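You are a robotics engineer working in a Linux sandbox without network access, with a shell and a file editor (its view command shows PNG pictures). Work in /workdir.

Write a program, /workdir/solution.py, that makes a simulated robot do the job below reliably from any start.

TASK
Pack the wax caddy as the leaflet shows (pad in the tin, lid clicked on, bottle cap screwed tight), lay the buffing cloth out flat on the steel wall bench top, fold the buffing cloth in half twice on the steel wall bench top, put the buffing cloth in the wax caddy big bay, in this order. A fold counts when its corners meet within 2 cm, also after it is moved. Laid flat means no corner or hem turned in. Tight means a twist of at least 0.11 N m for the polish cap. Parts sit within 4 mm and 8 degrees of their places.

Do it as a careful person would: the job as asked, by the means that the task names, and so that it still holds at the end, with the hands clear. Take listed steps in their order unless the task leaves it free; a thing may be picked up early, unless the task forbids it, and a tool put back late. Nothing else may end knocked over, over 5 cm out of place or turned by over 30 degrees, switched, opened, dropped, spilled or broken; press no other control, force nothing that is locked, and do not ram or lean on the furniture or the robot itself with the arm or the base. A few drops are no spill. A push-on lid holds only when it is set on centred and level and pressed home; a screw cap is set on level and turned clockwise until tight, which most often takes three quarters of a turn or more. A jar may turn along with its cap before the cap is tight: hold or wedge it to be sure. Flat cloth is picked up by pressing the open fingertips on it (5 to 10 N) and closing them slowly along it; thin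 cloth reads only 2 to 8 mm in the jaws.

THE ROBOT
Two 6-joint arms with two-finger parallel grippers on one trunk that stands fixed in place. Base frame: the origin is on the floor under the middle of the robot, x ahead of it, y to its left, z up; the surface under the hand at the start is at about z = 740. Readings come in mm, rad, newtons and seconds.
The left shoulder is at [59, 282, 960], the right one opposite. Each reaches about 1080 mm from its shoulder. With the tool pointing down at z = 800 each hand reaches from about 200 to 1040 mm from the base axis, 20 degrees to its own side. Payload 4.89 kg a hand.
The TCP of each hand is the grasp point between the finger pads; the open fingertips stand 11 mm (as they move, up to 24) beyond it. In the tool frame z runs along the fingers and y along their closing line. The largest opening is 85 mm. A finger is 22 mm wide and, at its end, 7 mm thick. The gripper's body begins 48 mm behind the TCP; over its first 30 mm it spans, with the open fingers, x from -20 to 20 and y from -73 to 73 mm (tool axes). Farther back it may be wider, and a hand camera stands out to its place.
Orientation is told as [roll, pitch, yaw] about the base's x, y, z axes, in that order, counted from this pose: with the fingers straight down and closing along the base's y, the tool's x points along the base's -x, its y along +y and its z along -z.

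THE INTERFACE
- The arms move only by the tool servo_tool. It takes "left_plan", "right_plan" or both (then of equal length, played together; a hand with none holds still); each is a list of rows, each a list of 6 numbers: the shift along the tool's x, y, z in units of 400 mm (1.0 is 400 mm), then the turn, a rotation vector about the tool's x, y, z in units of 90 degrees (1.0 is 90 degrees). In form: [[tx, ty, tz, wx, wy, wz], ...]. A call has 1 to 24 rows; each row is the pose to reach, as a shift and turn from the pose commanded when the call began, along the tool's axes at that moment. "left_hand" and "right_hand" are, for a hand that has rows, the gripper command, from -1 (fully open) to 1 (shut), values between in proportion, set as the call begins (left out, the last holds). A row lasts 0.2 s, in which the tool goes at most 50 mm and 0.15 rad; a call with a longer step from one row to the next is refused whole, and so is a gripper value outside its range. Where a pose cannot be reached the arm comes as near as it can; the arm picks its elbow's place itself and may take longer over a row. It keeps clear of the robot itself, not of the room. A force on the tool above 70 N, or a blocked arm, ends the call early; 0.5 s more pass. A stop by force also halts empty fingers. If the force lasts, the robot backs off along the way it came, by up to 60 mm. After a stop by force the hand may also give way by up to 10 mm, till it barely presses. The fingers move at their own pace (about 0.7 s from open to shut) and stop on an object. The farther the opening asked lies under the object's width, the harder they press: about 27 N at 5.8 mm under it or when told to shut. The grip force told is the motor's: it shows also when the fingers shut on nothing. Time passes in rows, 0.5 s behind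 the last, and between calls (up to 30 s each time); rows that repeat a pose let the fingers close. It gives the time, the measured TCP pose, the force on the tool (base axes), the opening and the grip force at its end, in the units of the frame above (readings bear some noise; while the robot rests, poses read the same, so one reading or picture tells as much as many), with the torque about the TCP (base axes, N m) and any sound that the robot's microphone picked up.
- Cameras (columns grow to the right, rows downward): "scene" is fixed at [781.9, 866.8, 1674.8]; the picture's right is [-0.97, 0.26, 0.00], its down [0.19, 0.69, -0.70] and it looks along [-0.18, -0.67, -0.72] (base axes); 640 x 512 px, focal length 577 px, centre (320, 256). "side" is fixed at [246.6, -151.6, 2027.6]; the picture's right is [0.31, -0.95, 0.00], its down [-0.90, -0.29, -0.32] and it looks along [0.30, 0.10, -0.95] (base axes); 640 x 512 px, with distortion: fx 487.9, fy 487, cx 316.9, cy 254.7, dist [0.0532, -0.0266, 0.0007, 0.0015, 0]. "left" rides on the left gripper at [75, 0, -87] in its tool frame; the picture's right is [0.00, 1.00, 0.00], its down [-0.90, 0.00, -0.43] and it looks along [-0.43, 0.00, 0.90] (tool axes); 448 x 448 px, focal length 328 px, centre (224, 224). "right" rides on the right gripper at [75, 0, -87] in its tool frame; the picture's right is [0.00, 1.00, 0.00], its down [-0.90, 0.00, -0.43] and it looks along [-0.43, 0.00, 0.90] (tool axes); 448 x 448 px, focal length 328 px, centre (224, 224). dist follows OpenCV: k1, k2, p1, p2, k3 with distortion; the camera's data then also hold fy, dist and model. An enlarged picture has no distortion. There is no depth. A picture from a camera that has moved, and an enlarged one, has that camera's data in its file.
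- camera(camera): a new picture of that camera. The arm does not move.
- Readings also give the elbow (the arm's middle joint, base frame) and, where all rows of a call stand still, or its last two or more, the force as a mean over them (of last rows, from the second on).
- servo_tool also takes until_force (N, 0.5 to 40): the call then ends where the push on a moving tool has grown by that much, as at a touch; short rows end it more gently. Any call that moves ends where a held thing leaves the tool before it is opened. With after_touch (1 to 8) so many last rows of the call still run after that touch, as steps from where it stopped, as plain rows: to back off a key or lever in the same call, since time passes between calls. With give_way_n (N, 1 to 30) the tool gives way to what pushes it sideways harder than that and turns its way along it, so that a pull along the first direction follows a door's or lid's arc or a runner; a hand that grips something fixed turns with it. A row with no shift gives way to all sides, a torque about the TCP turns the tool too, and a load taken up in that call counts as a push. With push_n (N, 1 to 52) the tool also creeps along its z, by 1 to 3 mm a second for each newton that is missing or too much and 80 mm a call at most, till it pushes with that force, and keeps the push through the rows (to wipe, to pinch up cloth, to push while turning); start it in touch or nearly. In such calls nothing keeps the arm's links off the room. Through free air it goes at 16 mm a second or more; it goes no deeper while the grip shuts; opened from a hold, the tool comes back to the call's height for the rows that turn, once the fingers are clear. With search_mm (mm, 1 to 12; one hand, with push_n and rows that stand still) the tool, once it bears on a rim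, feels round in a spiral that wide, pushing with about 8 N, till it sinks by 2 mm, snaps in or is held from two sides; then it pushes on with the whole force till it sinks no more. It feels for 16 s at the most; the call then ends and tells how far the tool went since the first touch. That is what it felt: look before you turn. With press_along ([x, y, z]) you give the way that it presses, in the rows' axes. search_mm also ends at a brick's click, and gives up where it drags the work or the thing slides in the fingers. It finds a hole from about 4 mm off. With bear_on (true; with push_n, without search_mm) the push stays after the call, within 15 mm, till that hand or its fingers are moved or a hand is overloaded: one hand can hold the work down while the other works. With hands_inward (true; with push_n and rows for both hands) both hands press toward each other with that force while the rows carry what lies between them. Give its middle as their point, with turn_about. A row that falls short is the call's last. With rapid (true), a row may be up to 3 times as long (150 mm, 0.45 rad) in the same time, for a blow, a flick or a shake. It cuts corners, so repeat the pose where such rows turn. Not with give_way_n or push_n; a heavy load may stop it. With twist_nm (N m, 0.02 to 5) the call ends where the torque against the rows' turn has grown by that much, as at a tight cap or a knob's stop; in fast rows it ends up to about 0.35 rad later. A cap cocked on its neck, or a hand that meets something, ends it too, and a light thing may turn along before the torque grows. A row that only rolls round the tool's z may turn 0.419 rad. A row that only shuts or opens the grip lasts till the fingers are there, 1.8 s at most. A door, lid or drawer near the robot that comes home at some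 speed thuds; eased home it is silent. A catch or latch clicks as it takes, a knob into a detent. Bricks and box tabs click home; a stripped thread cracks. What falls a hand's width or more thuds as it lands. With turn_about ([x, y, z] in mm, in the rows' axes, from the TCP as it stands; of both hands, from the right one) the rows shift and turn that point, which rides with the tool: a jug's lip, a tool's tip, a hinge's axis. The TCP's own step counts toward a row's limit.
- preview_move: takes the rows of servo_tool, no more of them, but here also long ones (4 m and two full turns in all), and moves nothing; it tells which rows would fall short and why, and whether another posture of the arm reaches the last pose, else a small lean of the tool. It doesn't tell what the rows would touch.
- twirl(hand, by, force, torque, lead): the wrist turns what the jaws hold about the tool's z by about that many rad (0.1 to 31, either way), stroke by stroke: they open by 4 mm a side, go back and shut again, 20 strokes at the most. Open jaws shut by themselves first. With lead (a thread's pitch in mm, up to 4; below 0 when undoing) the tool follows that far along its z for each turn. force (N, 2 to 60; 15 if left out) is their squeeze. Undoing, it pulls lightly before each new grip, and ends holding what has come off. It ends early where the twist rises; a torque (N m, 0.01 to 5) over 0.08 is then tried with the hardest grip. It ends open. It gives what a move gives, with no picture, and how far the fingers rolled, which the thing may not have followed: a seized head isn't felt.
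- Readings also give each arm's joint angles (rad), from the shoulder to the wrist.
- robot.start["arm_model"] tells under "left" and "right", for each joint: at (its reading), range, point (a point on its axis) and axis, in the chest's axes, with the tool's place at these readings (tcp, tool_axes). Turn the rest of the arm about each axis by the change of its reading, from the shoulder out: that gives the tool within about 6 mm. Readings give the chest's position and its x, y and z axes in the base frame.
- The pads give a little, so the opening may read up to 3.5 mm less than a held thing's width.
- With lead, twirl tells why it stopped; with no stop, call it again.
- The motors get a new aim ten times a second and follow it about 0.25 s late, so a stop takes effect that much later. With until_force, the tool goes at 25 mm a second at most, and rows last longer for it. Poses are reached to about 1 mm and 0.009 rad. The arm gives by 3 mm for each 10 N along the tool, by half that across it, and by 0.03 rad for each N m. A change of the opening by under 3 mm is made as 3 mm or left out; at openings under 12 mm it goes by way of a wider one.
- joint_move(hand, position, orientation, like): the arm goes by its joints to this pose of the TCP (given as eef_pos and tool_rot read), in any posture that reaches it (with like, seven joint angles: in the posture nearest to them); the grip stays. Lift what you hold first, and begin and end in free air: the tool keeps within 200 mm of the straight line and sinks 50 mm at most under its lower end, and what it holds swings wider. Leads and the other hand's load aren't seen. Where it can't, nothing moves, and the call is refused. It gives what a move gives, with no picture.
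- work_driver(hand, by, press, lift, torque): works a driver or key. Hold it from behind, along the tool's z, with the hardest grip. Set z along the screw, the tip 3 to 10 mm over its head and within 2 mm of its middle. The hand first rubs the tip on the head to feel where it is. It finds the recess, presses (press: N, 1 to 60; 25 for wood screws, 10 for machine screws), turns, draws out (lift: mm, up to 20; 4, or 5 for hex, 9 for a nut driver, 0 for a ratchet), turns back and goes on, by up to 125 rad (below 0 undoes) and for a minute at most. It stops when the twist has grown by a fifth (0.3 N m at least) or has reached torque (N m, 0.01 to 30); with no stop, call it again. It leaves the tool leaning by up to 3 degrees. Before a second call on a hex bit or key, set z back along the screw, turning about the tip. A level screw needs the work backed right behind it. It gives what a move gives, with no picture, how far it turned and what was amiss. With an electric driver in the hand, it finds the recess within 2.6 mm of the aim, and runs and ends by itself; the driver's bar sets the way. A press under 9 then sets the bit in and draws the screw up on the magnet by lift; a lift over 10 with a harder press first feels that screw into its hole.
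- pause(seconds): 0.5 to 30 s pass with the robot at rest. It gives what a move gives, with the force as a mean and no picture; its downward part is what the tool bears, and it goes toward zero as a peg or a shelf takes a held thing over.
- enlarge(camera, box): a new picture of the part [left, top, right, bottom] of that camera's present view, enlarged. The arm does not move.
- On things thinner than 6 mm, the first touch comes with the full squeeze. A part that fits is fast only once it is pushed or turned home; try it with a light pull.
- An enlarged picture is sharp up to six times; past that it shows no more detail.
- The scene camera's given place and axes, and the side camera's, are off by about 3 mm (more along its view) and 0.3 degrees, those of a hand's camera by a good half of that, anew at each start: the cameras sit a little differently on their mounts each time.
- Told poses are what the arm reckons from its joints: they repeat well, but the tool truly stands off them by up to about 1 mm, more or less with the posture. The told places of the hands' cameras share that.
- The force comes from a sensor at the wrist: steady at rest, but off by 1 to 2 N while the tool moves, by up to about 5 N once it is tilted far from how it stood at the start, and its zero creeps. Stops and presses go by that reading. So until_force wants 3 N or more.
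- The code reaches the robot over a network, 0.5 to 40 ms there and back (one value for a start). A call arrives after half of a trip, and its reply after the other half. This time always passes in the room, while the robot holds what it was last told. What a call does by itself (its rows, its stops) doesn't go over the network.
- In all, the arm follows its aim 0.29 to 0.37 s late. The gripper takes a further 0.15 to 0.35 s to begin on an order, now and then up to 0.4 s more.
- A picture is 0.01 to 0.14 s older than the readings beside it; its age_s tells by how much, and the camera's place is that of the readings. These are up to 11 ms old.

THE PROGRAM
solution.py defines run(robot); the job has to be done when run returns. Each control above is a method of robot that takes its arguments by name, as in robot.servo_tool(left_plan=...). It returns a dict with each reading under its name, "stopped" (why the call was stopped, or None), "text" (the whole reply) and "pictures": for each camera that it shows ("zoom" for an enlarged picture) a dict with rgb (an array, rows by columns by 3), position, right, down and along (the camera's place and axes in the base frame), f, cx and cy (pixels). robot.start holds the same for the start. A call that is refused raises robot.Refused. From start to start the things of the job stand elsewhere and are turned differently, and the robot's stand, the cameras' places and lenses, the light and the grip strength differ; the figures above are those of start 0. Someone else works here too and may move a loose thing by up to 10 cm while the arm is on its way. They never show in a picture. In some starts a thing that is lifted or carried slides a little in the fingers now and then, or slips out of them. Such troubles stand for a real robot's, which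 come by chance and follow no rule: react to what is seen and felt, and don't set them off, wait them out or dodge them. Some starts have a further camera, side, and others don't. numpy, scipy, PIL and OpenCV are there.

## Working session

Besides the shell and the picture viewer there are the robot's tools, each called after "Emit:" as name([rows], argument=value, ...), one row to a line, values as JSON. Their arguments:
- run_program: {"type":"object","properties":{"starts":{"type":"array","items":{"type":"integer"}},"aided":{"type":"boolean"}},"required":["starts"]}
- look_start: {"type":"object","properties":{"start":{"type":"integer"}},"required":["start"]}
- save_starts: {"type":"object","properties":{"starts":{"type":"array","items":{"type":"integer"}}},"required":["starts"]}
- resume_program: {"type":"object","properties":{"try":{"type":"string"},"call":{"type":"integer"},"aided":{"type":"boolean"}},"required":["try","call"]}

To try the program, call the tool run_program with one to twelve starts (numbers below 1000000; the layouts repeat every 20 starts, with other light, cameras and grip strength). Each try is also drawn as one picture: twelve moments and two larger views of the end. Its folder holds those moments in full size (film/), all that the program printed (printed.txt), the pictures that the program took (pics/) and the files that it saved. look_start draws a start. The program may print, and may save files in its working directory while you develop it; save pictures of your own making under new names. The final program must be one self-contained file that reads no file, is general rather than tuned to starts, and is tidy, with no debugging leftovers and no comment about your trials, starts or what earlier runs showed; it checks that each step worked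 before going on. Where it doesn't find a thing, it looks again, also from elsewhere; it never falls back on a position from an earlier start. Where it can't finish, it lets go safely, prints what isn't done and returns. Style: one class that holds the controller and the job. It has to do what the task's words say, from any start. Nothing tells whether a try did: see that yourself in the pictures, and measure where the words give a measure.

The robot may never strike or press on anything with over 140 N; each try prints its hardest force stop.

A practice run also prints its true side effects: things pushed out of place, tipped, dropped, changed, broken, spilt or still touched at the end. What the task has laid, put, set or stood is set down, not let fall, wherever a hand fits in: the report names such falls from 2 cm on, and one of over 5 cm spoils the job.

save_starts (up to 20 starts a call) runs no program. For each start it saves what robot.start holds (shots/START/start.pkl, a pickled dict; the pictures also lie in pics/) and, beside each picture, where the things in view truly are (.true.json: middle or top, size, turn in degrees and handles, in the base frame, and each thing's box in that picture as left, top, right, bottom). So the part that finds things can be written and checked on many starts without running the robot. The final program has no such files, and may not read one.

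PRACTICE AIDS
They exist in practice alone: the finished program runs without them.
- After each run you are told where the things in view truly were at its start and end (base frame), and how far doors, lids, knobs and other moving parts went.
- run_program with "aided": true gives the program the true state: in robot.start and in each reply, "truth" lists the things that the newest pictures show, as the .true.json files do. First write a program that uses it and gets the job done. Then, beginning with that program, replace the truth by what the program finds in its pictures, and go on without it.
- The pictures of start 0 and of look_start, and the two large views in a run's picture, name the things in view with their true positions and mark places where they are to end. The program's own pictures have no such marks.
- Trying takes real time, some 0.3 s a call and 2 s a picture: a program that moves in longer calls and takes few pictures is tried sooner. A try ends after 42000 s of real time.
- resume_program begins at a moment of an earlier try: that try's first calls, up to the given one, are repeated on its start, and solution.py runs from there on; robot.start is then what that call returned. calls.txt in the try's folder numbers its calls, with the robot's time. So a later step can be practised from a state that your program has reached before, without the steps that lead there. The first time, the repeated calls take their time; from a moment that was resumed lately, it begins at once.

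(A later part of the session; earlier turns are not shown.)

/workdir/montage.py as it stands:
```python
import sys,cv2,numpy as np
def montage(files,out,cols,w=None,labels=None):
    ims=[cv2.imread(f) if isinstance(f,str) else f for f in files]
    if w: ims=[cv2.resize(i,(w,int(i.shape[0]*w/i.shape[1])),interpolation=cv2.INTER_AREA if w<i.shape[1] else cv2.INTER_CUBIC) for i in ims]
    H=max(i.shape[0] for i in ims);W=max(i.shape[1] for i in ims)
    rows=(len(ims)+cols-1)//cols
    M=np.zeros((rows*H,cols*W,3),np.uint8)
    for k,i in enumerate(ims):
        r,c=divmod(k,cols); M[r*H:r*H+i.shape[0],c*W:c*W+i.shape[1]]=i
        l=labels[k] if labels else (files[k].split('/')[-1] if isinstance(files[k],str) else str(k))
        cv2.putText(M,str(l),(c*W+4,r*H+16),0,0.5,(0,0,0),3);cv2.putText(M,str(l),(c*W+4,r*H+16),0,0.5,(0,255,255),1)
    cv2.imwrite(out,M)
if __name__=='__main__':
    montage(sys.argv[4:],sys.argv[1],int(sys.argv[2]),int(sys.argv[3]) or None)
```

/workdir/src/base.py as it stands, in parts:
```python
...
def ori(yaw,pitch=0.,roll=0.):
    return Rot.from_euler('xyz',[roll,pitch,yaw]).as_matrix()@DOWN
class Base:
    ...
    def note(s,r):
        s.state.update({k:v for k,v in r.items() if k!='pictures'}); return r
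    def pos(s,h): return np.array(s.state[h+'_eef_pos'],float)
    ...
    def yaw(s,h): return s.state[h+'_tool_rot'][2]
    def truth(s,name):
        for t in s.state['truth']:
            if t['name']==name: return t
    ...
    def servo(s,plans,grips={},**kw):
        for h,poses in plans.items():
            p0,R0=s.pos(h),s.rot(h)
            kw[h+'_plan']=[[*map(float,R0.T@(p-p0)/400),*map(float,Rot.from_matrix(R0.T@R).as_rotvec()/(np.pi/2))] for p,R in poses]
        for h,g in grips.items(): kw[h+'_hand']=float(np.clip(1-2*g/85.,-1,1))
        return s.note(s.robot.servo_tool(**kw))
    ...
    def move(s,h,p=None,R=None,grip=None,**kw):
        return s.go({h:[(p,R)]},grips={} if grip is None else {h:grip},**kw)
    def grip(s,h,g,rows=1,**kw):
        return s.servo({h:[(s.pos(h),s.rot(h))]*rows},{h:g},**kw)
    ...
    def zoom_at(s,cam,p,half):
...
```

```bash
cd /workdir; d=$(ls -d runs/* | tail -1); head -12 $d/printed.txt | sed 's/stopped in row[^[]*//; s/"stopped in row[^"]*"/ST/' | cut -c1-200
```

```text
  10 turn t 146.3 [841.1, -391.9, 854.0] [0.0, 0.0, -0.532] F [-0.4, -0.8, 4.8] T [-0.09, 0.06, 0.03] open 24.8 27.1 | None []
  20 turn t 148.2 [841.4, -391.6, 852.9] [0.0, 0.002, -2.635] F [-0.7, -0.1, 5.3] T [0.06, 0.01, 0.04] open 24.8 26.7 | None []
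  47 touch t 157.1 [840.8, -390.5, 866.4] [-0.005, 0.004, 2.166] F [-0.7, -0.3, 1.2] T [0.03, -0.05, 0.02] open 0.0 21.8 | [ST]
  54 press t 158.6 [841.8, -390.4, 865.5] [-0.016, 0.007, 2.166] F [-5.2, 1.3, 42.2] T [0.21, 0.28, 0.01] open 0.0 16.9 | None []
[('polish cap', [843.0, -390.0, 833.0], 78.0, 0, [824.0, 842.0]), ('polish bottle', [842.0, -390.0, 788.0], 97.0, 0, [744.0, 833.0])]
  83 turn t 164.6 [844.2, -391.2, 864.4] [-0.004, -0.007, -0.834] F [-1.6, 0.1, 46.7] T [0.21, 0.12, 0.04] open 0.0 17.0 | None []
[('polish cap', [843.0, -390.0, 832.0], -94.0, 0, [823.0, 840.0]), ('polish bottle', [843.0, -390.0, 788.0], 96.0, 0, [744.0, 833.0])]
  93 turn t 165.9 [844.2, -391.4, 864.3] [0.002, -0.002, -0.934] F [-0.4, -0.9, 46.6] T [0.09, 0.11, 0.01] open 0.0 17.4 | None []
[('polish cap', [843.0, -390.0, 831.0], -100.0, 0, [823.0, 840.0]), ('polish bottle', [843.0, -390.0, 788.0], 96.0, 0, [744.0, 833.0])]
 100 turn t 167.1 [844.0, -391.5, 864.3] [0.005, -0.004, -1.035] F [-0.4, -0.5, 47.7] T [0.09, 0.12, 0.04] open 0.0 16.7 | None []
[('polish cap', [843.0, -390.0, 831.0], -106.0, 0, [823.0, 840.0]), ('polish bottle', [843.0, -390.0, 788.0], 96.0, 0, [744.0, 833.0])]
 108 turn t 168.2 [844.2, -391.3, 864.2] [-0.004, -0.004, -1.134] F [-0.1, -1.5, 48.7] T [0.04, 0.05, 0.05] open 0.0 17.0 | None []
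```

```bash
cd /workdir; cat > exp.py <<'E'
import time
def run(robot):
    s=Base(robot); T0=time.time()
    def say(tag,h,r): s.say('%4.0f %s'%(time.time()-T0,tag),h,r)
    def tr(*n):
        s.zoom_at('scene',[841,-360,800],60); print([(t['name'],t['centre'],t['yaw'],t['tilt'],t['foot_top_z']) for t in map(s.truth,n) if t])
    h='right'
    def turn(by,n,push,**kw):
        p=s.pos(h); y=s.yaw(h)
        r=s.servo({h:[(p,ori(y-by*i/n)) for i in range(1,n+1)]},push_n=push,**kw); say('turn',h,r); return r
    turn(2.1,6,7); turn(2.1,6,7)
    p=s.pos(h); s.move(h,p+[0,0,2]); s.grip(h,36); s.move(h,[841,-391,880])
    for stroke in range(4):
        y=s.yaw(h); n=int((2.6-y)/.4)+1; ys=np.linspace(y,2.6,n+1)[1:]
        for part in (ys[:7],ys[7:]):
            if len(part): s.servo({h:[(np.array([841,-391,872.]),ori(a)) for a in part]},{h:0})
        r=s.move(h,[841,-391,858],step=3,until_force=5); say('touch',h,r)
        r=s.grip(h,0,rows=3,push_n=48)
        r=turn(2.6,13,48,twist_nm=.06)
        if not r['stopped']: r=turn(2.6,13,48,twist_nm=.06)
        tr('polish cap','polish bottle')
        if r['stopped']: break
        p=s.pos(h); s.move(h,p+[0,0,22])
    for k in range(6):
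        r=turn(.08,2,48); tr('polish cap','polish bottle')
        if s.state['right_wrist_torque'][2]>.28: break
    r=s.note(robot.pause(seconds=.5)); say('p',h,r)
    p=s.pos(h); s.move(h,[p[0],p[1],930]); tr('polish cap','polish bottle','wax caddy')
E
cat src/base.py exp.py > solution.py; python3 -m py_compile solution.py
```

```text
(no output)
```

Emit:
resume_program(try="004_start0", call=79, aided=true)

```text
start 0: the program crashed; ended at 151 s after 6 calls; force stops 0; side effects: none; picture: runs/010_start0/film.png
truly, at the start (base frame, mm): paste wax tin middle [597.0, 390.0, 759.0], turned 129.0 degrees; polish bottle middle [530.0, 265.0, 784.0], turned 117.0 degrees; detail brush middle [672.0, 163.0, 778.0], turned -102.0 degrees; applicator pad middle [622.0, -25.0, 748.0], turned 128.0 degrees; wax tin lid middle [555.0, 167.0, 752.0], turned 110.0 degrees; polish cap middle [729.0, 4.0, 748.0], turned -41.0 degrees; buffing cloth middle [817.0, 313.0, 755.0], its own corners [[843.0, 354.0, 741.0], [905.0, 299.0, 758.0], [734.0, 218.0, 742.0], [780.0, 389.0, 741.0]], 30% lying open; steel wall bench top top [680.0, -45.0, 740.0], turned -90.0 degrees; wax caddy big bay top [691.0, -380.0, 744.0], turned -90.0 degrees; wax caddy middle [730.0, -380.0, 755.0], turned -90.0 degrees; leaflet middle [936.0, -19.0, 873.0], turned -93.0 degrees
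truly, at the end (base frame, mm): paste wax tin middle [842.0, -314.0, 763.0], turned 127.0 degrees; polish bottle middle [842.0, -390.0, 788.0], turned 97.0 degrees; detail brush middle [672.0, 163.0, 778.0], turned -102.0 degrees; applicator pad middle [840.0, -315.0, 786.0], turned 128.0 degrees; wax tin lid middle [605.0, 232.0, 752.0], turned 109.0 degrees; polish cap middle [842.0, -390.0, 833.0], turned 78.0 degrees; buffing cloth middle [817.0, 313.0, 755.0], its own corners [[843.0, 354.0, 741.0], [905.0, 299.0, 758.0], [734.0, 218.0, 742.0], [780.0, 389.0, 741.0]], 30% lying open; steel wall bench top top [680.0, -45.0, 740.0], turned -90.0 degrees; wax caddy big bay top [692.0, -380.0, 744.0], turned -90.0 degrees; wax caddy middle [731.0, -380.0, 755.0], turned -90.0 degrees; leaflet middle [936.0, -19.0, 873.0], turned -93.0 degrees; wing nut middle [610.0, 770.0, 750.0], turned -90.0 degrees
  12 turn t 146.3 [841.1, -391.9, 854.0] [0.0, 0.0, -0.532] F [-0.4, -0.8, 4.8] T [-0.09, 0.06, 0.03] open 24.8 27.1 | None []
  22 turn t 148.2 [841.4, -391.6, 852.9] [0.0, 0.002, -2.635] F [-0.7, -0.1, 5.3] T [0.06, 0.01, 0.04] open 24.8 26.7 | None []
Traceback (most recent call last):
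  File "solution.py", line 78, in run
    if len(part): s.servo({h:[(np.array([841,-391,872.]),ori(a)) for a in part]},{h:0})
                  ~~~~~~~^^^^^^^^^^^^^^^^^^^^^^^^^^^^^^^^^^^^^^^^^^^^^^^^^^^^^^^^^^^^^^
  File "solution.py", line 26, in servo
    return s.note(s.robot.servo_tool(**kw))
                  ~~~~~~~~~~~~~~~~~~^^^^^^
Refused: row 1 steps farther than a row can; nothing moved
```

```bash
cd /workdir; d=$(ls -d runs/* | tail -1); head -14 $d/printed.txt | sed 's/"stopped in row[^"]*"/ST/' | cut -c1-260
```

```text
  12 turn t 146.3 [841.1, -391.9, 854.0] [0.0, 0.0, -0.532] F [-0.4, -0.8, 4.8] T [-0.09, 0.06, 0.03] open 24.8 27.1 | None []
  22 turn t 148.2 [841.4, -391.6, 852.9] [0.0, 0.002, -2.635] F [-0.7, -0.1, 5.3] T [0.06, 0.01, 0.04] open 24.8 26.7 | None []
Traceback (most recent call last):
  File "solution.py", line 78, in run
    if len(part): s.servo({h:[(np.array([841,-391,872.]),ori(a)) for a in part]},{h:0})
                  ~~~~~~~^^^^^^^^^^^^^^^^^^^^^^^^^^^^^^^^^^^^^^^^^^^^^^^^^^^^^^^^^^^^^^
  File "solution.py", line 26, in servo
    return s.note(s.robot.servo_tool(**kw))
                  ~~~~~~~~~~~~~~~~~~^^^^^^
```

```bash
cd /workdir; python3 - <<'E'
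s=open('exp.py').read()
a=s.index("        y=s.yaw(h); n=int("); b=s.index("        r=s.move(h,[841,-391,858]")
s=s[:a]+"""        by=2.6-s.yaw(h); n=int(by/.4)+1
        s.note(robot.servo_tool(right_plan=[[0,0,0,0,0,-by*i/n/(np.pi/2)] for i in range(1,n+1)],right_hand=1.)); say('rolled',h,None)
        s.move(h,[841,-391,870],ori(2.6))
"""+s[b:]
open('exp.py','w').write(s)
E
cat src/base.py exp.py > solution.py; python3 -m py_compile solution.py
```

```text
(no output)
```

Emit:
resume_program(try="004_start0", call=79, aided=true)

```text
start 0: the program ran to its end; ended at 177 s after 35 calls; force stops 0; side effects: none; picture: runs/011_start0/film.png
truly, at the start (base frame, mm): paste wax tin middle [597.0, 390.0, 759.0], turned 129.0 degrees; polish bottle middle [530.0, 265.0, 784.0], turned 117.0 degrees; detail brush middle [672.0, 163.0, 778.0], turned -102.0 degrees; applicator pad middle [622.0, -25.0, 748.0], turned 128.0 degrees; wax tin lid middle [555.0, 167.0, 752.0], turned 110.0 degrees; polish cap middle [729.0, 4.0, 748.0], turned -41.0 degrees; buffing cloth middle [817.0, 313.0, 755.0], its own corners [[843.0, 354.0, 741.0], [905.0, 299.0, 758.0], [734.0, 218.0, 742.0], [780.0, 389.0, 741.0]], 30% lying open; steel wall bench top top [680.0, -45.0, 740.0], turned -90.0 degrees; wax caddy big bay top [691.0, -380.0, 744.0], turned -90.0 degrees; wax caddy middle [730.0, -380.0, 755.0], turned -90.0 degrees; leaflet middle [936.0, -19.0, 873.0], turned -93.0 degrees
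truly, at the end (base frame, mm): paste wax tin middle [843.0, -314.0, 763.0], turned 127.0 degrees; polish bottle middle [844.0, -390.0, 788.0], turned 96.0 degrees; detail brush middle [672.0, 163.0, 778.0], turned -102.0 degrees; applicator pad middle [841.0, -315.0, 786.0], turned 128.0 degrees; wax tin lid middle [605.0, 232.0, 752.0], turned 109.0 degrees; polish cap middle [844.0, -390.0, 831.0], turned 119.0 degrees; buffing cloth middle [817.0, 313.0, 755.0], its own corners [[843.0, 354.0, 741.0], [905.0, 299.0, 758.0], [734.0, 218.0, 742.0], [780.0, 389.0, 741.0]], 30% lying open; steel wall bench top top [680.0, -45.0, 740.0], turned -90.0 degrees; wax caddy big bay top [693.0, -380.0, 744.0], turned -90.0 degrees; wax caddy middle [732.0, -380.0, 755.0], turned -90.0 degrees; leaflet middle [936.0, -19.0, 873.0], turned -93.0 degrees; wing nut middle [610.0, 770.0, 750.0], turned -90.0 degrees
0.005, -0.012, -0.004] F [-2.4, 1.0, 47.3] T [0.07, 0.31, -0.06] open 0.0 17.3 | None []
 105 turn t 167.4 [844.2, -392.4, 864.0] [0.005, -0.005, -2.529] F [-1.2, -0.3, 3.4] T [-0.01, 0.08, -0.02] open 0.0 19.8 | stopped in row 13 (right hand): the torque grew by the amount asked; the commanded pose is now the measured one ['stopped in row 13 (right hand): the torque grew by the amount asked; the commanded pose is now the measured one']
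[('polish cap', [844.0, -391.0, 831.0], 144.0, 1, [822.0, 840.0]), ('polish bottle', [843.0, -391.0, 789.0], 102.0, 1, [744.0, 833.0])]
 114 turn t 168.6 [844.5, -392.6, 863.7] [0.005, -0.002, -2.606] F [-5.5, 0.5, 26.7] T [-0.08, 0.32, 0.1] open 0.0 16.8 | None []
[('polish cap', [844.0, -391.0, 831.0], 141.0, 1, [822.0, 839.0]), ('polish bottle', [844.0, -391.0, 788.0], 100.0, 1, [744.0, 833.0])]
 123 turn t 169.8 [844.9, -392.4, 863.5] [0.002, -0.001, -2.685] F [-10.2, -1.2, 45.2] T [-0.14, 0.51, 0.1] open 0.0 17.2 | None []
[('polish cap', [844.0, -390.0, 831.0], 137.0, 1, [822.0, 839.0]), ('polish bottle', [844.0, -390.0, 788.0], 100.0, 1, [744.0, 833.0])]
 131 turn t 171.0 [844.9, -392.5, 863.4] [0.003, 0.002, -2.763] F [-11.9, -0.9, 48.5] T [-0.17, 0.64, 0.13] open 0.0 17.2 | None []
[('polish cap', [845.0, -390.0, 831.0], 132.0, 1, [822.0, 839.0]), ('polish bottle', [844.0, -390.0, 788.0], 99.0, 1, [743.0, 833.0])]
 139 turn t 172.1 [844.9, -392.5, 863.3] [-0.003, 0.003, -2.836] F [-11.4, 0.5, 48.8] T [-0.04, 0.57, 0.16] open 0.0 17.2 | None []
[('polish cap', [845.0, -390.0, 831.0], 128.0, 1, [822.0, 839.0]), ('polish bottle', [844.0, -390.0, 788.0], 98.0, 1, [743.0, 833.0])]
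 147 turn t 173.3 [845.0, -392.2, 863.3] [0.0, 0.0, -2.918] F [-10.7, 0.8, 48.6] T [-0.02, 0.6, 0.17] open 0.0 17.0 | None []
[('polish cap', [845.0, -390.0, 830.0], 124.0, 1, [822.0, 839.0]), ('polish bottle', [844.0, -390.0, 788.0], 97.0, 1, [743.0, 833.0])]
 155 turn t 174.5 [845.0, -392.1, 863.3] [-0.002, -0.002, -3.0] F [-10.7, 0.4, 46.9] T [0.01, 0.56, 0.17] open 0.0 17.4 | None []
[('polish cap', [845.0, -390.0, 830.0], 119.0, 1, [822.0, 839.0]), ('polish bottle', [844.0, -390.0, 788.0], 97.0, 1, [743.0, 833.0])]
 163 p t 175.7 [845.1, -392.1, 863.3] [-0.002, -0.002, -3.004] F [-10.4, 0.4, 46.6] T [0.03, 0.53, 0.07] open 0.0 16.8 | None []
[('polish cap', [844.0, -390.0, 831.0], 119.0, 0, [822.0, 839.0]), ('polish bottle', [844.0, -390.0, 788.0], 96.0, 0, [744.0, 833.0]), ('wax caddy', [732.0, -380.0, 755.0], -90.0, 0, [740.0, 770.0])]
```

```bash
cd /workdir; d=$(ls -d runs/* | tail -1); head -14 $d/printed.txt | sed 's/"stopped in row[^"]*"/ST/' | cut -c1-260
```

```text
  10 turn t 146.3 [841.1, -392.0, 854.0] [0.0, -0.002, -0.534] F [-0.7, -0.8, 5.4] T [0.05, 0.13, 0.05] open 24.8 27.1 | None []
  20 turn t 148.2 [841.1, -391.6, 852.9] [0.0, 0.004, -2.635] F [0.4, 0.1, 5.1] T [-0.01, -0.02, 0.04] open 24.8 26.7 | None []
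  43 rolled t 154.7 [840.5, -391.5, 879.9] [0.0, -0.007, 2.606] F [-0.3, -0.4, 0.0] T [0.06, -0.02, 0.0] open 0.0 21.4 | None None
  51 touch t 156.9 [841.1, -391.0, 866.2] [-0.004, 0.002, 2.595] F [-0.3, -0.1, 0.9] T [0.06, 0.0, 0.01] open 0.0 21.9 | stopped in row 4 (right hand): the force on the tool changed by as much as was asked; the commanded pose now lies on the row's line, as far
  79 turn t 162.1 [843.6, -390.3, 864.6] [-0.005, -0.012, -0.004] F [-2.4, 1.0, 47.3] T [0.07, 0.31, -0.06] open 0.0 17.3 | None []
 105 turn t 167.4 [844.2, -392.4, 864.0] [0.005, -0.005, -2.529] F [-1.2, -0.3, 3.4] T [-0.01, 0.08, -0.02] open 0.0 19.8 | stopped in row 13 (right hand): the torque grew by the amount asked; the commanded pose is now the measured one ['stopped in row 13 (rig
[('polish cap', [844.0, -391.0, 831.0], 144.0, 1, [822.0, 840.0]), ('polish bottle', [843.0, -391.0, 789.0], 102.0, 1, [744.0, 833.0])]
 114 turn t 168.6 [844.5, -392.6, 863.7] [0.005, -0.002, -2.606] F [-5.5, 0.5, 26.7] T [-0.08, 0.32, 0.1] open 0.0 16.8 | None []
[('polish cap', [844.0, -391.0, 831.0], 141.0, 1, [822.0, 839.0]), ('polish bottle', [844.0, -391.0, 788.0], 100.0, 1, [744.0, 833.0])]
 123 turn t 169.8 [844.9, -392.4, 863.5] [0.002, -0.001, -2.685] F [-10.2, -1.2, 45.2] T [-0.14, 0.51, 0.1] open 0.0 17.2 | None []
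[('polish cap', [844.0, -390.0, 831.0], 137.0, 1, [822.0, 839.0]), ('polish bottle', [844.0, -390.0, 788.0], 100.0, 1, [744.0, 833.0])]
 131 turn t 171.0 [844.9, -392.5, 863.4] [0.003, 0.002, -2.763] F [-11.9, -0.9, 48.5] T [-0.17, 0.64, 0.13] open 0.0 17.2 | None []
[('polish cap', [845.0, -390.0, 831.0], 132.0, 1, [822.0, 839.0]), ('polish bottle', [844.0, -390.0, 788.0], 99.0, 1, [743.0, 833.0])]
 139 turn t 172.1 [844.9, -392.5, 863.3] [-0.003, 0.003, -2.836] F [-11.4, 0.5, 48.8] T [-0.04, 0.57, 0.16] open 0.0 17.2 | None []
```

```bash
cd /workdir
cat > exp.py <<'E'
import time,os
def tip(g): return 24.3-57.15*(1-np.sqrt(1-((g/2-6)/57.15)**2))
def run(robot):
    s=Base(robot); T0=time.time(); print(time.ctime(),os.getcwd())
    def say(tag,h,r): s.say('%4.0f %s'%(time.time()-T0,tag),h,r)
    def tr():
        c=s.truth('buffing cloth'); print('   ',c['own_corners'],c['lies_open'],c['top_z']); return np.array(c['own_corners'])
    tin=s.truth('paste wax tin')['centre'][0]
    var={320:0,315:1,650:2,572:3}[int(tin)]
    C=tr(); h='left'
    pic=s.robot.start['pictures']['left']
    im=cv2.GaussianBlur(pic['rgb'],(3,3),0).astype(int); m=(im[...,2]-im[...,1]>25)&(im[...,0]-im[...,1]>10)
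    v,u=np.nonzero(m); d=pic['along']+((u[:,None]+.5-pic['cx'])*pic['right']+(v[:,None]+.5-pic['cy'])*pic['down'])/pic['f']
    P=(pic['position']+d*((742-pic['position'][2])/d[:,2:]))[:,:2]
    c=C[2,:2]; near=P[np.linalg.norm(P-c,axis=1)<40]; b=near.mean(0)-c; b/=np.linalg.norm(b); a=np.arctan2(b[1],b[0])
    # closing direction angle, inset, opening
    ang,inset,g=[(a,16,40),(a+np.pi/2,24,30),(a,30,40),(a+np.pi/4,22,30)][var]
    yaw=(ang-np.pi/2+np.pi/2)%np.pi-np.pi/2
    xy=c+b*inset
    s.move(h,[*xy,850],ori(yaw),grip=g,step=48); s.move(h,[*xy,775],step=30)
    r=s.move(h,[*xy,755],step=4,until_force=4); say('touch',h,r)
    r=s.grip(h,g,rows=2,push_n=7); say('press',h,r); s.pic(h)
    r=s.grip(h,0,rows=5,push_n=7); say('shut',h,r); s.pic(h); tr()
    r=s.move(h,[*xy,810],step=15); say('lift',h,r); s.pic(h); s.zoom_at('scene',[*xy,780],90); tr()
    r=s.move(h,[C[:,0].mean()-30,C[:,1].mean(),1180],step=35); say('hang',h,r); s.pic('scene'); s.pic('side'); tr()
    print(time.ctime())
E
cat src/base.py exp.py > solution.py; python3 -m py_compile solution.py
```

```text
(no output)
```

Emit:
run_program(starts=[18,17,6,14], aided=true)

```text
start 18: the program ran to its end; ended at 17 s after 13 calls; force stops 0; side effects: wx cloth is still touched; picture: runs/012_start18/film.png
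truly, at the start (base frame, mm): paste wax tin middle [320.0, 237.0, 759.0], turned 85.0 degrees; polish bottle middle [487.0, 449.0, 784.0], turned -90.0 degrees; detail brush middle [359.0, 311.0, 778.0], turned 103.0 degrees; applicator pad middle [695.0, 40.0, 748.0], turned -94.0 degrees; wax tin lid middle [352.0, -2.0, 752.0], turned -88.0 degrees; polish cap middle [461.0, -25.0, 748.0], turned 28.0 degrees; buffing cloth middle [647.0, 357.0, 755.0], its own corners [[679.0, 415.0, 741.0], [747.0, 368.0, 759.0], [571.0, 273.0, 741.0], [628.0, 433.0, 748.0]], 31% lying open; steel wall bench top top [580.0, 5.0, 740.0], turned -90.0 degrees; wax caddy big bay top [591.0, -330.0, 744.0], turned -90.0 degrees; wax caddy middle [630.0, -330.0, 755.0], turned -90.0 degrees
truly, at the end (base frame, mm): paste wax tin middle [320.0, 237.0, 759.0], turned 85.0 degrees; polish bottle middle [487.0, 449.0, 784.0], turned -90.0 degrees; detail brush middle [359.0, 311.0, 778.0], turned 103.0 degrees; applicator pad middle [695.0, 40.0, 748.0], turned -94.0 degrees; wax tin lid middle [352.0, -2.0, 752.0], turned -88.0 degrees; polish cap middle [461.0, -25.0, 748.0], turned 28.0 degrees; buffing cloth middle [623.0, 381.0, 1037.0], its own corners [[657.0, 431.0, 870.0], [663.0, 351.0, 932.0], [623.0, 360.0, 1144.0], [605.0, 337.0, 992.0]], 15% lying open; steel wall bench top top [580.0, 5.0, 740.0], turned -90.0 degrees; wax caddy big bay top [591.0, -330.0, 744.0], turned -90.0 degrees; wax caddy middle [630.0, -330.0, 755.0], turned -90.0 degrees
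Wed Dec 30 22:16:30 2026 /workdir/runs/012_start18
    [[679.0, 415.0, 741.0], [747.0, 368.0, 759.0], [571.0, 273.0, 741.0], [628.0, 433.0, 748.0]] 0.31 794.0
  26 touch t 5.3 [586.0, 280.1, 765.0] [-0.002, 0.0, -1.122] F [0.5, 0.1, 1.8] T [-0.05, 0.11, 0.01] open 39.9 0.6 | stopped in row 5 (left hand): the force on the tool changed by as much as was asked; the commanded pose now lies on the row's line, as far along as the tool got ["stopped in row 5 (left hand): the force on the tool changed by as much as was asked; the commanded pose now lies on the row's line, as far along as the tool got"]
  35 press t 6.3 [586.1, 280.1, 764.7] [-0.002, 0.0, -1.122] F [-0.2, 0.6, 7.2] T [-0.07, 0.19, -0.01] open 39.9 1.2 | None []
  90 shut t 12.7 [586.2, 279.8, 766.5] [0.0, -0.004, -1.122] F [-0.4, 0.1, 8.8] T [0.0, 0.14, -0.01] open 3.1 4.6 | None []
    [[674.0, 416.0, 741.0], [746.0, 371.0, 758.0], [585.0, 279.0, 740.0], [627.0, 426.0, 749.0]] 0.3 788.0
 105 lift t 14.0 [585.1, 279.7, 807.3] [0.0, -0.004, -1.122] F [0.3, -0.1, -0.1] T [0.01, 0.02, -0.03] open 2.7 3.5 | None []
    [[666.0, 415.0, 741.0], [742.0, 378.0, 758.0], [584.0, 271.0, 771.0], [621.0, 418.0, 746.0]] 0.29 811.0
 132 hang t 17.0 [626.0, 371.1, 1180.7] [-0.002, -0.004, -1.122] F [0.1, -0.3, -0.6] T [0.04, 0.0, -0.04] open 2.7 4.2 | None []
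    [[657.0, 431.0, 870.0], [663.0, 351.0, 932.0], [623.0, 360.0, 1144.0], [605.0, 337.0, 992.0]] 0.15 1184.0
Wed Dec 30 22:18:45 2026

start 17: the program ran to its end; ended at 17 s after 13 calls; force stops 0; side effects: none; picture: runs/012_start17/film.png
truly, at the start (base frame, mm): paste wax tin middle [315.0, 226.0, 759.0], turned -13.0 degrees; polish bottle middle [381.0, 89.0, 784.0], turned -30.0 degrees; detail brush middle [553.0, -55.0, 778.0], turned 151.0 degrees; applicator pad middle [484.0, 33.0, 748.0], turned 39.0 degrees; wax tin lid middle [482.0, 159.0, 752.0], turned 117.0 degrees; polish cap middle [477.0, 271.0, 748.0], turned -117.0 degrees; buffing cloth middle [750.0, 304.0, 754.0], its own corners [[784.0, 355.0, 741.0], [851.0, 304.0, 755.0], [657.0, 223.0, 741.0], [699.0, 378.0, 741.0]], 31% lying open; steel wall bench top top [580.0, -45.0, 740.0], turned -90.0 degrees; wax caddy big bay top [591.0, -380.0, 744.0], turned -90.0 degrees; wax caddy middle [630.0, -380.0, 755.0], turned -90.0 degrees; leaflet middle [859.0, 15.0, 873.0], turned -95.0 degrees
truly, at the end (base frame, mm): paste wax tin middle [315.0, 226.0, 759.0], turned -13.0 degrees; polish bottle middle [381.0, 89.0, 784.0], turned -30.0 degrees; detail brush middle [553.0, -55.0, 778.0], turned 151.0 degrees; applicator pad middle [484.0, 33.0, 748.0], turned 39.0 degrees; wax tin lid middle [482.0, 159.0, 752.0], turned 117.0 degrees; polish cap middle [477.0, 271.0, 748.0], turned -117.0 degrees; buffing cloth middle [747.0, 299.0, 753.0], its own corners [[782.0, 355.0, 741.0], [849.0, 307.0, 755.0], [655.0, 202.0, 741.0], [695.0, 372.0, 741.0]], 31% lying open; steel wall bench top top [580.0, -45.0, 740.0], turned -90.0 degrees; wax caddy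 big bay top [591.0, -380.0, 744.0], turned -90.0 degrees; wax caddy middle [630.0, -380.0, 755.0], turned -90.0 degrees
Wed Dec 30 22:16:32 2026 /workdir/runs/012_start17
    [[784.0, 355.0, 741.0], [851.0, 304.0, 755.0], [657.0, 223.0, 741.0], [699.0, 378.0, 741.0]] 0.31 801.0
  25 touch t 4.9 [680.2, 231.3, 766.2] [0.003, 0.0, 0.356] F [-0.5, 0.8, 1.8] T [-0.14, -0.03, 0.01] open 30.5 0.3 | stopped in row 6 (left hand): the force on the tool changed by as much as was asked; the commanded pose now lies on the row's line, as far along as the tool got ["stopped in row 6 (left hand): the force on the tool changed by as much as was asked; the commanded pose now lies on the row's line, as far along as the tool got"]
  33 press t 6.0 [680.0, 231.1, 765.8] [0.004, -0.002, 0.356] F [-0.7, 1.8, 6.5] T [-0.23, 0.02, -0.01] open 30.5 0.2 | None []
  84 shut t 12.5 [679.7, 231.8, 766.5] [0.004, 0.0, 0.354] F [-0.7, 1.2, 7.3] T [-0.04, -0.1, -0.01] open 1.1 3.4 | None []
    [[782.0, 355.0, 741.0], [848.0, 307.0, 755.0], [653.0, 228.0, 741.0], [694.0, 372.0, 741.0]] 0.29 800.0
  98 lift t 13.7 [678.8, 231.0, 807.0] [0.003, 0.002, 0.354] F [-0.2, 0.7, -0.4] T [-0.1, -0.03, -0.02] open 0.3 0.0 | stopped in row 3 (left hand): the held thing left the tool; the commanded pose is now the measured one ['stopped in row 3 (left hand): the held thing left the tool; the commanded pose is now the measured one']
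    [[782.0, 355.0, 741.0], [849.0, 307.0, 755.0], [655.0, 202.0, 741.0], [695.0, 372.0, 741.0]] 0.31 800.0
 106 hang t 16.7 [717.2, 314.6, 1180.1] [0.003, 0.002, 0.354] F [0.0, 0.5, -0.1] T [-0.07, 0.0, -0.02] open 0.3 0.2 | None []
    [[782.0, 355.0, 741.0], [849.0, 307.0, 755.0], [655.0, 202.0, 741.0], [695.0, 372.0, 741.0]] 0.31 800.0
Wed Dec 30 22:18:21 2026

start 6: the program ran to its end; ended at 13 s after 13 calls; force stops 0; side effects: wx cloth is still touched; picture: runs/012_start6/film.png
truly, at the start (base frame, mm): paste wax tin middle [650.0, -6.0, 759.0], turned -145.0 degrees; polish bottle middle [304.0, 206.0, 784.0], turned -78.0 degrees; detail brush middle [589.0, 395.0, 778.0], turned 1.0 degrees; applicator pad middle [488.0, 105.0, 748.0], turned -40.0 degrees; wax tin lid middle [442.0, 279.0, 752.0], turned -15.0 degrees; polish cap middle [374.0, 361.0, 748.0], turned -137.0 degrees; buffing cloth middle [724.0, 301.0, 754.0], its own corners [[763.0, 344.0, 741.0], [825.0, 285.0, 763.0], [630.0, 220.0, 742.0], [684.0, 373.0, 741.0]], 31% lying open; steel wall bench top top [580.0, -45.0, 740.0], turned -90.0 degrees; wax caddy big bay top [591.0, -380.0, 744.0], turned -90.0 degrees; wax caddy middle [630.0, -380.0, 755.0], turned -90.0 degrees; leaflet middle [871.0, -34.0, 873.0], turned -91.0 degrees
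truly, at the end (base frame, mm): paste wax tin middle [650.0, -6.0, 759.0], turned -145.0 degrees; polish bottle middle [304.0, 206.0, 784.0], turned -78.0 degrees; detail brush middle [589.0, 395.0, 778.0], turned 1.0 degrees; applicator pad middle [488.0, 105.0, 748.0], turned -40.0 degrees; wax tin lid middle [442.0, 279.0, 752.0], turned -15.0 degrees; polish cap middle [374.0, 361.0, 748.0], turned -137.0 degrees; buffing cloth middle [693.0, 313.0, 1021.0], its own corners [[645.0, 352.0, 851.0], [749.0, 254.0, 925.0], [687.0, 238.0, 1122.0], [659.0, 299.0, 963.0]], 14% lying open; steel wall bench top top [580.0, -45.0, 740.0], turned -90.0 degrees; wax caddy big bay top [591.0, -380.0, 744.0], turned -90.0 degrees; wax caddy middle [630.0, -380.0, 755.0], turned -90.0 degrees; leaflet middle [871.0, -34.0, 873.0], turned -91.0 degrees
Wed Dec 30 22:16:35 2026 /workdir/runs/012_start6
    [[763.0, 344.0, 741.0], [825.0, 285.0, 763.0], [630.0, 220.0, 742.0], [684.0, 373.0, 741.0]] 0.31 795.0
  27 touch t 5.2 [656.8, 234.3, 765.7] [-0.004, 0.004, -1.079] F [0.2, -0.1, 1.4] T [-0.06, 0.03, 0.03] open 40.3 0.0 | stopped in row 5 (left hand): the force on the tool changed by as much as was asked; the commanded pose now lies on the row's line, as far along as the tool got ["stopped in row 5 (left hand): the force on the tool changed by as much as was asked; the commanded pose now lies on the row's line, as far along as the tool got"]
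  39 press t 6.2 [657.0, 234.2, 765.3] [-0.004, 0.002, -1.079] F [-1.1, 0.3, 7.3] T [-0.07, 0.03, 0.01] open 40.3 0.5 | None []
  72 shut t 8.4 [657.3, 235.0, 766.9] [-0.002, -0.001, -1.079] F [1.5, -0.1, 7.2] T [-0.05, 0.04, 0.03] open 2.0 40.2 | None []
    [[764.0, 343.0, 741.0], [825.0, 288.0, 763.0], [644.0, 225.0, 740.0], [646.0, 374.0, 741.0]] 0.31 793.0
  85 lift t 9.6 [655.4, 233.8, 807.3] [-0.004, 0.003, -1.079] F [0.5, -0.4, -0.2] T [0.05, 0.11, -0.01] open 2.0 39.5 | None []
    [[764.0, 343.0, 741.0], [825.0, 291.0, 765.0], [642.0, 176.0, 745.0], [646.0, 374.0, 741.0]] 0.31 799.0
 108 hang t 12.5 [694.5, 305.0, 1180.2] [-0.005, 0.003, -1.079] F [-0.2, 0.1, -0.8] T [-0.02, 0.0, 0.0] open 2.0 40.2 | None []
    [[644.0, 353.0, 851.0], [748.0, 253.0, 925.0], [687.0, 238.0, 1122.0], [659.0, 298.0, 963.0]] 0.14 1172.0
Wed Dec 30 22:18:26 2026

start 14: the program ran to its end; ended at 13 s after 13 calls; force stops 0; side effects: wx cloth is still touched; picture: runs/012_start14/film.png
truly, at the start (base frame, mm): paste wax tin middle [572.0, 426.0, 759.0], turned -66.0 degrees; polish bottle middle [370.0, 212.0, 784.0], turned 7.0 degrees; detail brush middle [482.0, 69.0, 778.0], turned 33.0 degrees; applicator pad middle [529.0, 209.0, 748.0], turned -164.0 degrees; wax tin lid middle [528.0, -43.0, 752.0], turned 34.0 degrees; polish cap middle [417.0, 120.0, 748.0], turned -172.0 degrees; buffing cloth middle [697.0, 314.0, 754.0], its own corners [[730.0, 356.0, 741.0], [790.0, 302.0, 760.0], [607.0, 227.0, 741.0], [675.0, 401.0, 741.0]], 32% lying open; steel wall bench top top [580.0, -45.0, 740.0], turned -90.0 degrees; wax caddy big bay top [591.0, -380.0, 744.0], turned -90.0 degrees; leaflet middle [782.0, -27.0, 873.0], turned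 -90.0 degrees; wax caddy middle [630.0, -380.0, 755.0], turned -90.0 degrees
truly, at the end (base frame, mm): paste wax tin middle [572.0, 426.0, 759.0], turned -66.0 degrees; polish bottle middle [370.0, 212.0, 784.0], turned 7.0 degrees; detail brush middle [482.0, 69.0, 778.0], turned 33.0 degrees; applicator pad middle [529.0, 209.0, 748.0], turned -164.0 degrees; wax tin lid middle [528.0, -43.0, 752.0], turned 34.0 degrees; polish cap middle [417.0, 120.0, 748.0], turned -172.0 degrees; buffing cloth middle [664.0, 323.0, 993.0], its own corners [[722.0, 340.0, 822.0], [660.0, 301.0, 878.0], [651.0, 287.0, 1099.0], [609.0, 378.0, 965.0]], 12% lying open; steel wall bench top top [580.0, -45.0, 740.0], turned -90.0 degrees; wax caddy big bay top [591.0, -380.0, 744.0], turned -90.0 degrees; leaflet middle [782.0, -27.0, 873.0], turned -90.0 degrees; wax caddy middle [630.0, -380.0, 755.0], turned -90.0 degrees
Wed Dec 30 22:16:36 2026 /workdir/runs/012_start14
    [[730.0, 356.0, 741.0], [790.0, 302.0, 760.0], [607.0, 227.0, 741.0], [675.0, 401.0, 741.0]] 0.32 805.0
  23 touch t 4.5 [628.3, 235.1, 766.7] [0.003, 0.0, -0.384] F [0.6, -0.5, 1.5] T [0.1, 0.1, 0.03] open 30.4 0.1 | stopped in row 4 (left hand): the force on the tool changed by as much as was asked; the commanded pose now lies on the row's line, as far along as the tool got ["stopped in row 4 (left hand): the force on the tool changed by as much as was asked; the commanded pose now lies on the row's line, as far along as the tool got"]
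  31 press t 5.5 [628.5, 235.1, 766.2] [0.002, 0.0, -0.386] F [-0.1, 0.1, 6.7] T [0.01, 0.13, 0.0] open 30.4 0.4 | None []
  61 shut t 8.3 [628.5, 235.0, 766.7] [-0.002, -0.007, -0.386] F [-0.2, -0.1, 6.9] T [0.04, 0.08, 0.0] open 1.2 40.8 | None []
    [[730.0, 356.0, 741.0], [790.0, 303.0, 760.0], [612.0, 241.0, 740.0], [671.0, 402.0, 741.0]] 0.31 803.0
  74 lift t 9.5 [627.5, 236.3, 806.8] [-0.002, -0.005, -0.385] F [0.2, 0.1, -0.3] T [0.0, 0.02, -0.02] open 1.2 40.2 | None []
    [[730.0, 356.0, 741.0], [790.0, 303.0, 759.0], [605.0, 230.0, 742.0], [666.0, 402.0, 741.0]] 0.31 802.0
 102 hang t 12.6 [670.3, 319.9, 1180.3] [-0.002, -0.005, -0.385] F [0.7, -0.8, -0.5] T [0.11, 0.08, -0.01] open 1.2 40.8 | None []
    [[722.0, 340.0, 822.0], [660.0, 301.0, 878.0], [651.0, 287.0, 1099.0], [609.0, 378.0, 965.0]] 0.12 1159.0
Wed Dec 30 22:18:21 2026
```

```bash
cd /workdir; F=""; for d in $(ls -d runs/* | tail -4); do echo $d; cat $d/printed.txt | sed 's/stopped in row.*//' | cut -c1-200; F="$F $(ls $d/pics/*.png | grep -v 000_)"; done; python3 montage.py v/a.png 6 330 $F
```

```text
runs/012_start14
Wed Dec 30 22:16:36 2026 /workdir/runs/012_start14
    [[730.0, 356.0, 741.0], [790.0, 302.0, 760.0], [607.0, 227.0, 741.0], [675.0, 401.0, 741.0]] 0.32 805.0
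  23 touch t 4.5 [628.3, 235.1, 766.7] [0.003, 0.0, -0.384] F [0.6, -0.5, 1.5] T [0.1, 0.1, 0.03] open 30.4 0.1 | 
  31 press t 5.5 [628.5, 235.1, 766.2] [0.002, 0.0, -0.386] F [-0.1, 0.1, 6.7] T [0.01, 0.13, 0.0] open 30.4 0.4 | None []
  61 shut t 8.3 [628.5, 235.0, 766.7] [-0.002, -0.007, -0.386] F [-0.2, -0.1, 6.9] T [0.04, 0.08, 0.0] open 1.2 40.8 | None []
    [[730.0, 356.0, 741.0], [790.0, 303.0, 760.0], [612.0, 241.0, 740.0], [671.0, 402.0, 741.0]] 0.31 803.0
  74 lift t 9.5 [627.5, 236.3, 806.8] [-0.002, -0.005, -0.385] F [0.2, 0.1, -0.3] T [0.0, 0.02, -0.02] open 1.2 40.2 | None []
    [[730.0, 356.0, 741.0], [790.0, 303.0, 759.0], [605.0, 230.0, 742.0], [666.0, 402.0, 741.0]] 0.31 802.0
 102 hang t 12.6 [670.3, 319.9, 1180.3] [-0.002, -0.005, -0.385] F [0.7, -0.8, -0.5] T [0.11, 0.08, -0.01] open 1.2 40.8 | None []
    [[722.0, 340.0, 822.0], [660.0, 301.0, 878.0], [651.0, 287.0, 1099.0], [609.0, 378.0, 965.0]] 0.12 1159.0
Wed Dec 30 22:18:21 2026
runs/012_start17
Wed Dec 30 22:16:32 2026 /workdir/runs/012_start17
    [[784.0, 355.0, 741.0], [851.0, 304.0, 755.0], [657.0, 223.0, 741.0], [699.0, 378.0, 741.0]] 0.31 801.0
  25 touch t 4.9 [680.2, 231.3, 766.2] [0.003, 0.0, 0.356] F [-0.5, 0.8, 1.8] T [-0.14, -0.03, 0.01] open 30.5 0.3 | 
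  33 press t 6.0 [680.0, 231.1, 765.8] [0.004, -0.002, 0.356] F [-0.7, 1.8, 6.5] T [-0.23, 0.02, -0.01] open 30.5 0.2 | None []
  84 shut t 12.5 [679.7, 231.8, 766.5] [0.004, 0.0, 0.354] F [-0.7, 1.2, 7.3] T [-0.04, -0.1, -0.01] open 1.1 3.4 | None []
    [[782.0, 355.0, 741.0], [848.0, 307.0, 755.0], [653.0, 228.0, 741.0], [694.0, 372.0, 741.0]] 0.29 800.0
  98 lift t 13.7 [678.8, 231.0, 807.0] [0.003, 0.002, 0.354] F [-0.2, 0.7, -0.4] T [-0.1, -0.03, -0.02] open 0.3 0.0 | 
    [[782.0, 355.0, 741.0], [849.0, 307.0, 755.0], [655.0, 202.0, 741.0], [695.0, 372.0, 741.0]] 0.31 800.0
 106 hang t 16.7 [717.2, 314.6, 1180.1] [0.003, 0.002, 0.354] F [0.0, 0.5, -0.1] T [-0.07, 0.0, -0.02] open 0.3 0.2 | None []
    [[782.0, 355.0, 741.0], [849.0, 307.0, 755.0], [655.0, 202.0, 741.0], [695.0, 372.0, 741.0]] 0.31 800.0
Wed Dec 30 22:18:21 2026
runs/012_start18
Wed Dec 30 22:16:30 2026 /workdir/runs/012_start18
    [[679.0, 415.0, 741.0], [747.0, 368.0, 759.0], [571.0, 273.0, 741.0], [628.0, 433.0, 748.0]] 0.31 794.0
  26 touch t 5.3 [586.0, 280.1, 765.0] [-0.002, 0.0, -1.122] F [0.5, 0.1, 1.8] T [-0.05, 0.11, 0.01] open 39.9 0.6 | 
  35 press t 6.3 [586.1, 280.1, 764.7] [-0.002, 0.0, -1.122] F [-0.2, 0.6, 7.2] T [-0.07, 0.19, -0.01] open 39.9 1.2 | None []
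  90 shut t 12.7 [586.2, 279.8, 766.5] [0.0, -0.004, -1.122] F [-0.4, 0.1, 8.8] T [0.0, 0.14, -0.01] open 3.1 4.6 | None []
    [[674.0, 416.0, 741.0], [746.0, 371.0, 758.0], [585.0, 279.0, 740.0], [627.0, 426.0, 749.0]] 0.3 788.0
 105 lift t 14.0 [585.1, 279.7, 807.3] [0.0, -0.004, -1.122] F [0.3, -0.1, -0.1] T [0.01, 0.02, -0.03] open 2.7 3.5 | None []
    [[666.0, 415.0, 741.0], [742.0, 378.0, 758.0], [584.0, 271.0, 771.0], [621.0, 418.0, 746.0]] 0.29 811.0
 132 hang t 17.0 [626.0, 371.1, 1180.7] [-0.002, -0.004, -1.122] F [0.1, -0.3, -0.6] T [0.04, 0.0, -0.04] open 2.7 4.2 | None []
    [[657.0, 431.0, 870.0], [663.0, 351.0, 932.0], [623.0, 360.0, 1144.0], [605.0, 337.0, 992.0]] 0.15 1184.0
Wed Dec 30 22:18:45 2026
runs/012_start6
Wed Dec 30 22:16:35 2026 /workdir/runs/012_start6
    [[763.0, 344.0, 741.0], [825.0, 285.0, 763.0], [630.0, 220.0, 742.0], [684.0, 373.0, 741.0]] 0.31 795.0
  27 touch t 5.2 [656.8, 234.3, 765.7] [-0.004, 0.004, -1.079] F [0.2, -0.1, 1.4] T [-0.06, 0.03, 0.03] open 40.3 0.0 | 
  39 press t 6.2 [657.0, 234.2, 765.3] [-0.004, 0.002, -1.079] F [-1.1, 0.3, 7.3] T [-0.07, 0.03, 0.01] open 40.3 0.5 | None []
  72 shut t 8.4 [657.3, 235.0, 766.9] [-0.002, -0.001, -1.079] F [1.5, -0.1, 7.2] T [-0.05, 0.04, 0.03] open 2.0 40.2 | None []
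    [[764.0, 343.0, 741.0], [825.0, 288.0, 763.0], [644.0, 225.0, 740.0], [646.0, 374.0, 741.0]] 0.31 793.0
  85 lift t 9.6 [655.4, 233.8, 807.3] [-0.004, 0.003, -1.079] F [0.5, -0.4, -0.2] T [0.05, 0.11, -0.01] open 2.0 39.5 | None []
    [[764.0, 343.0, 741.0], [825.0, 291.0, 765.0], [642.0, 176.0, 745.0], [646.0, 374.0, 741.0]] 0.31 799.0
 108 hang t 12.5 [694.5, 305.0, 1180.2] [-0.005, 0.003, -1.079] F [-0.2, 0.1, -0.8] T [-0.02, 0.0, 0.0] open 2.0 40.2 | None []
    [[644.0, 353.0, 851.0], [748.0, 253.0, 925.0], [687.0, 238.0, 1122.0], [659.0, 298.0, 963.0]] 0.14 1172.0
Wed Dec 30 22:18:26 2026
```

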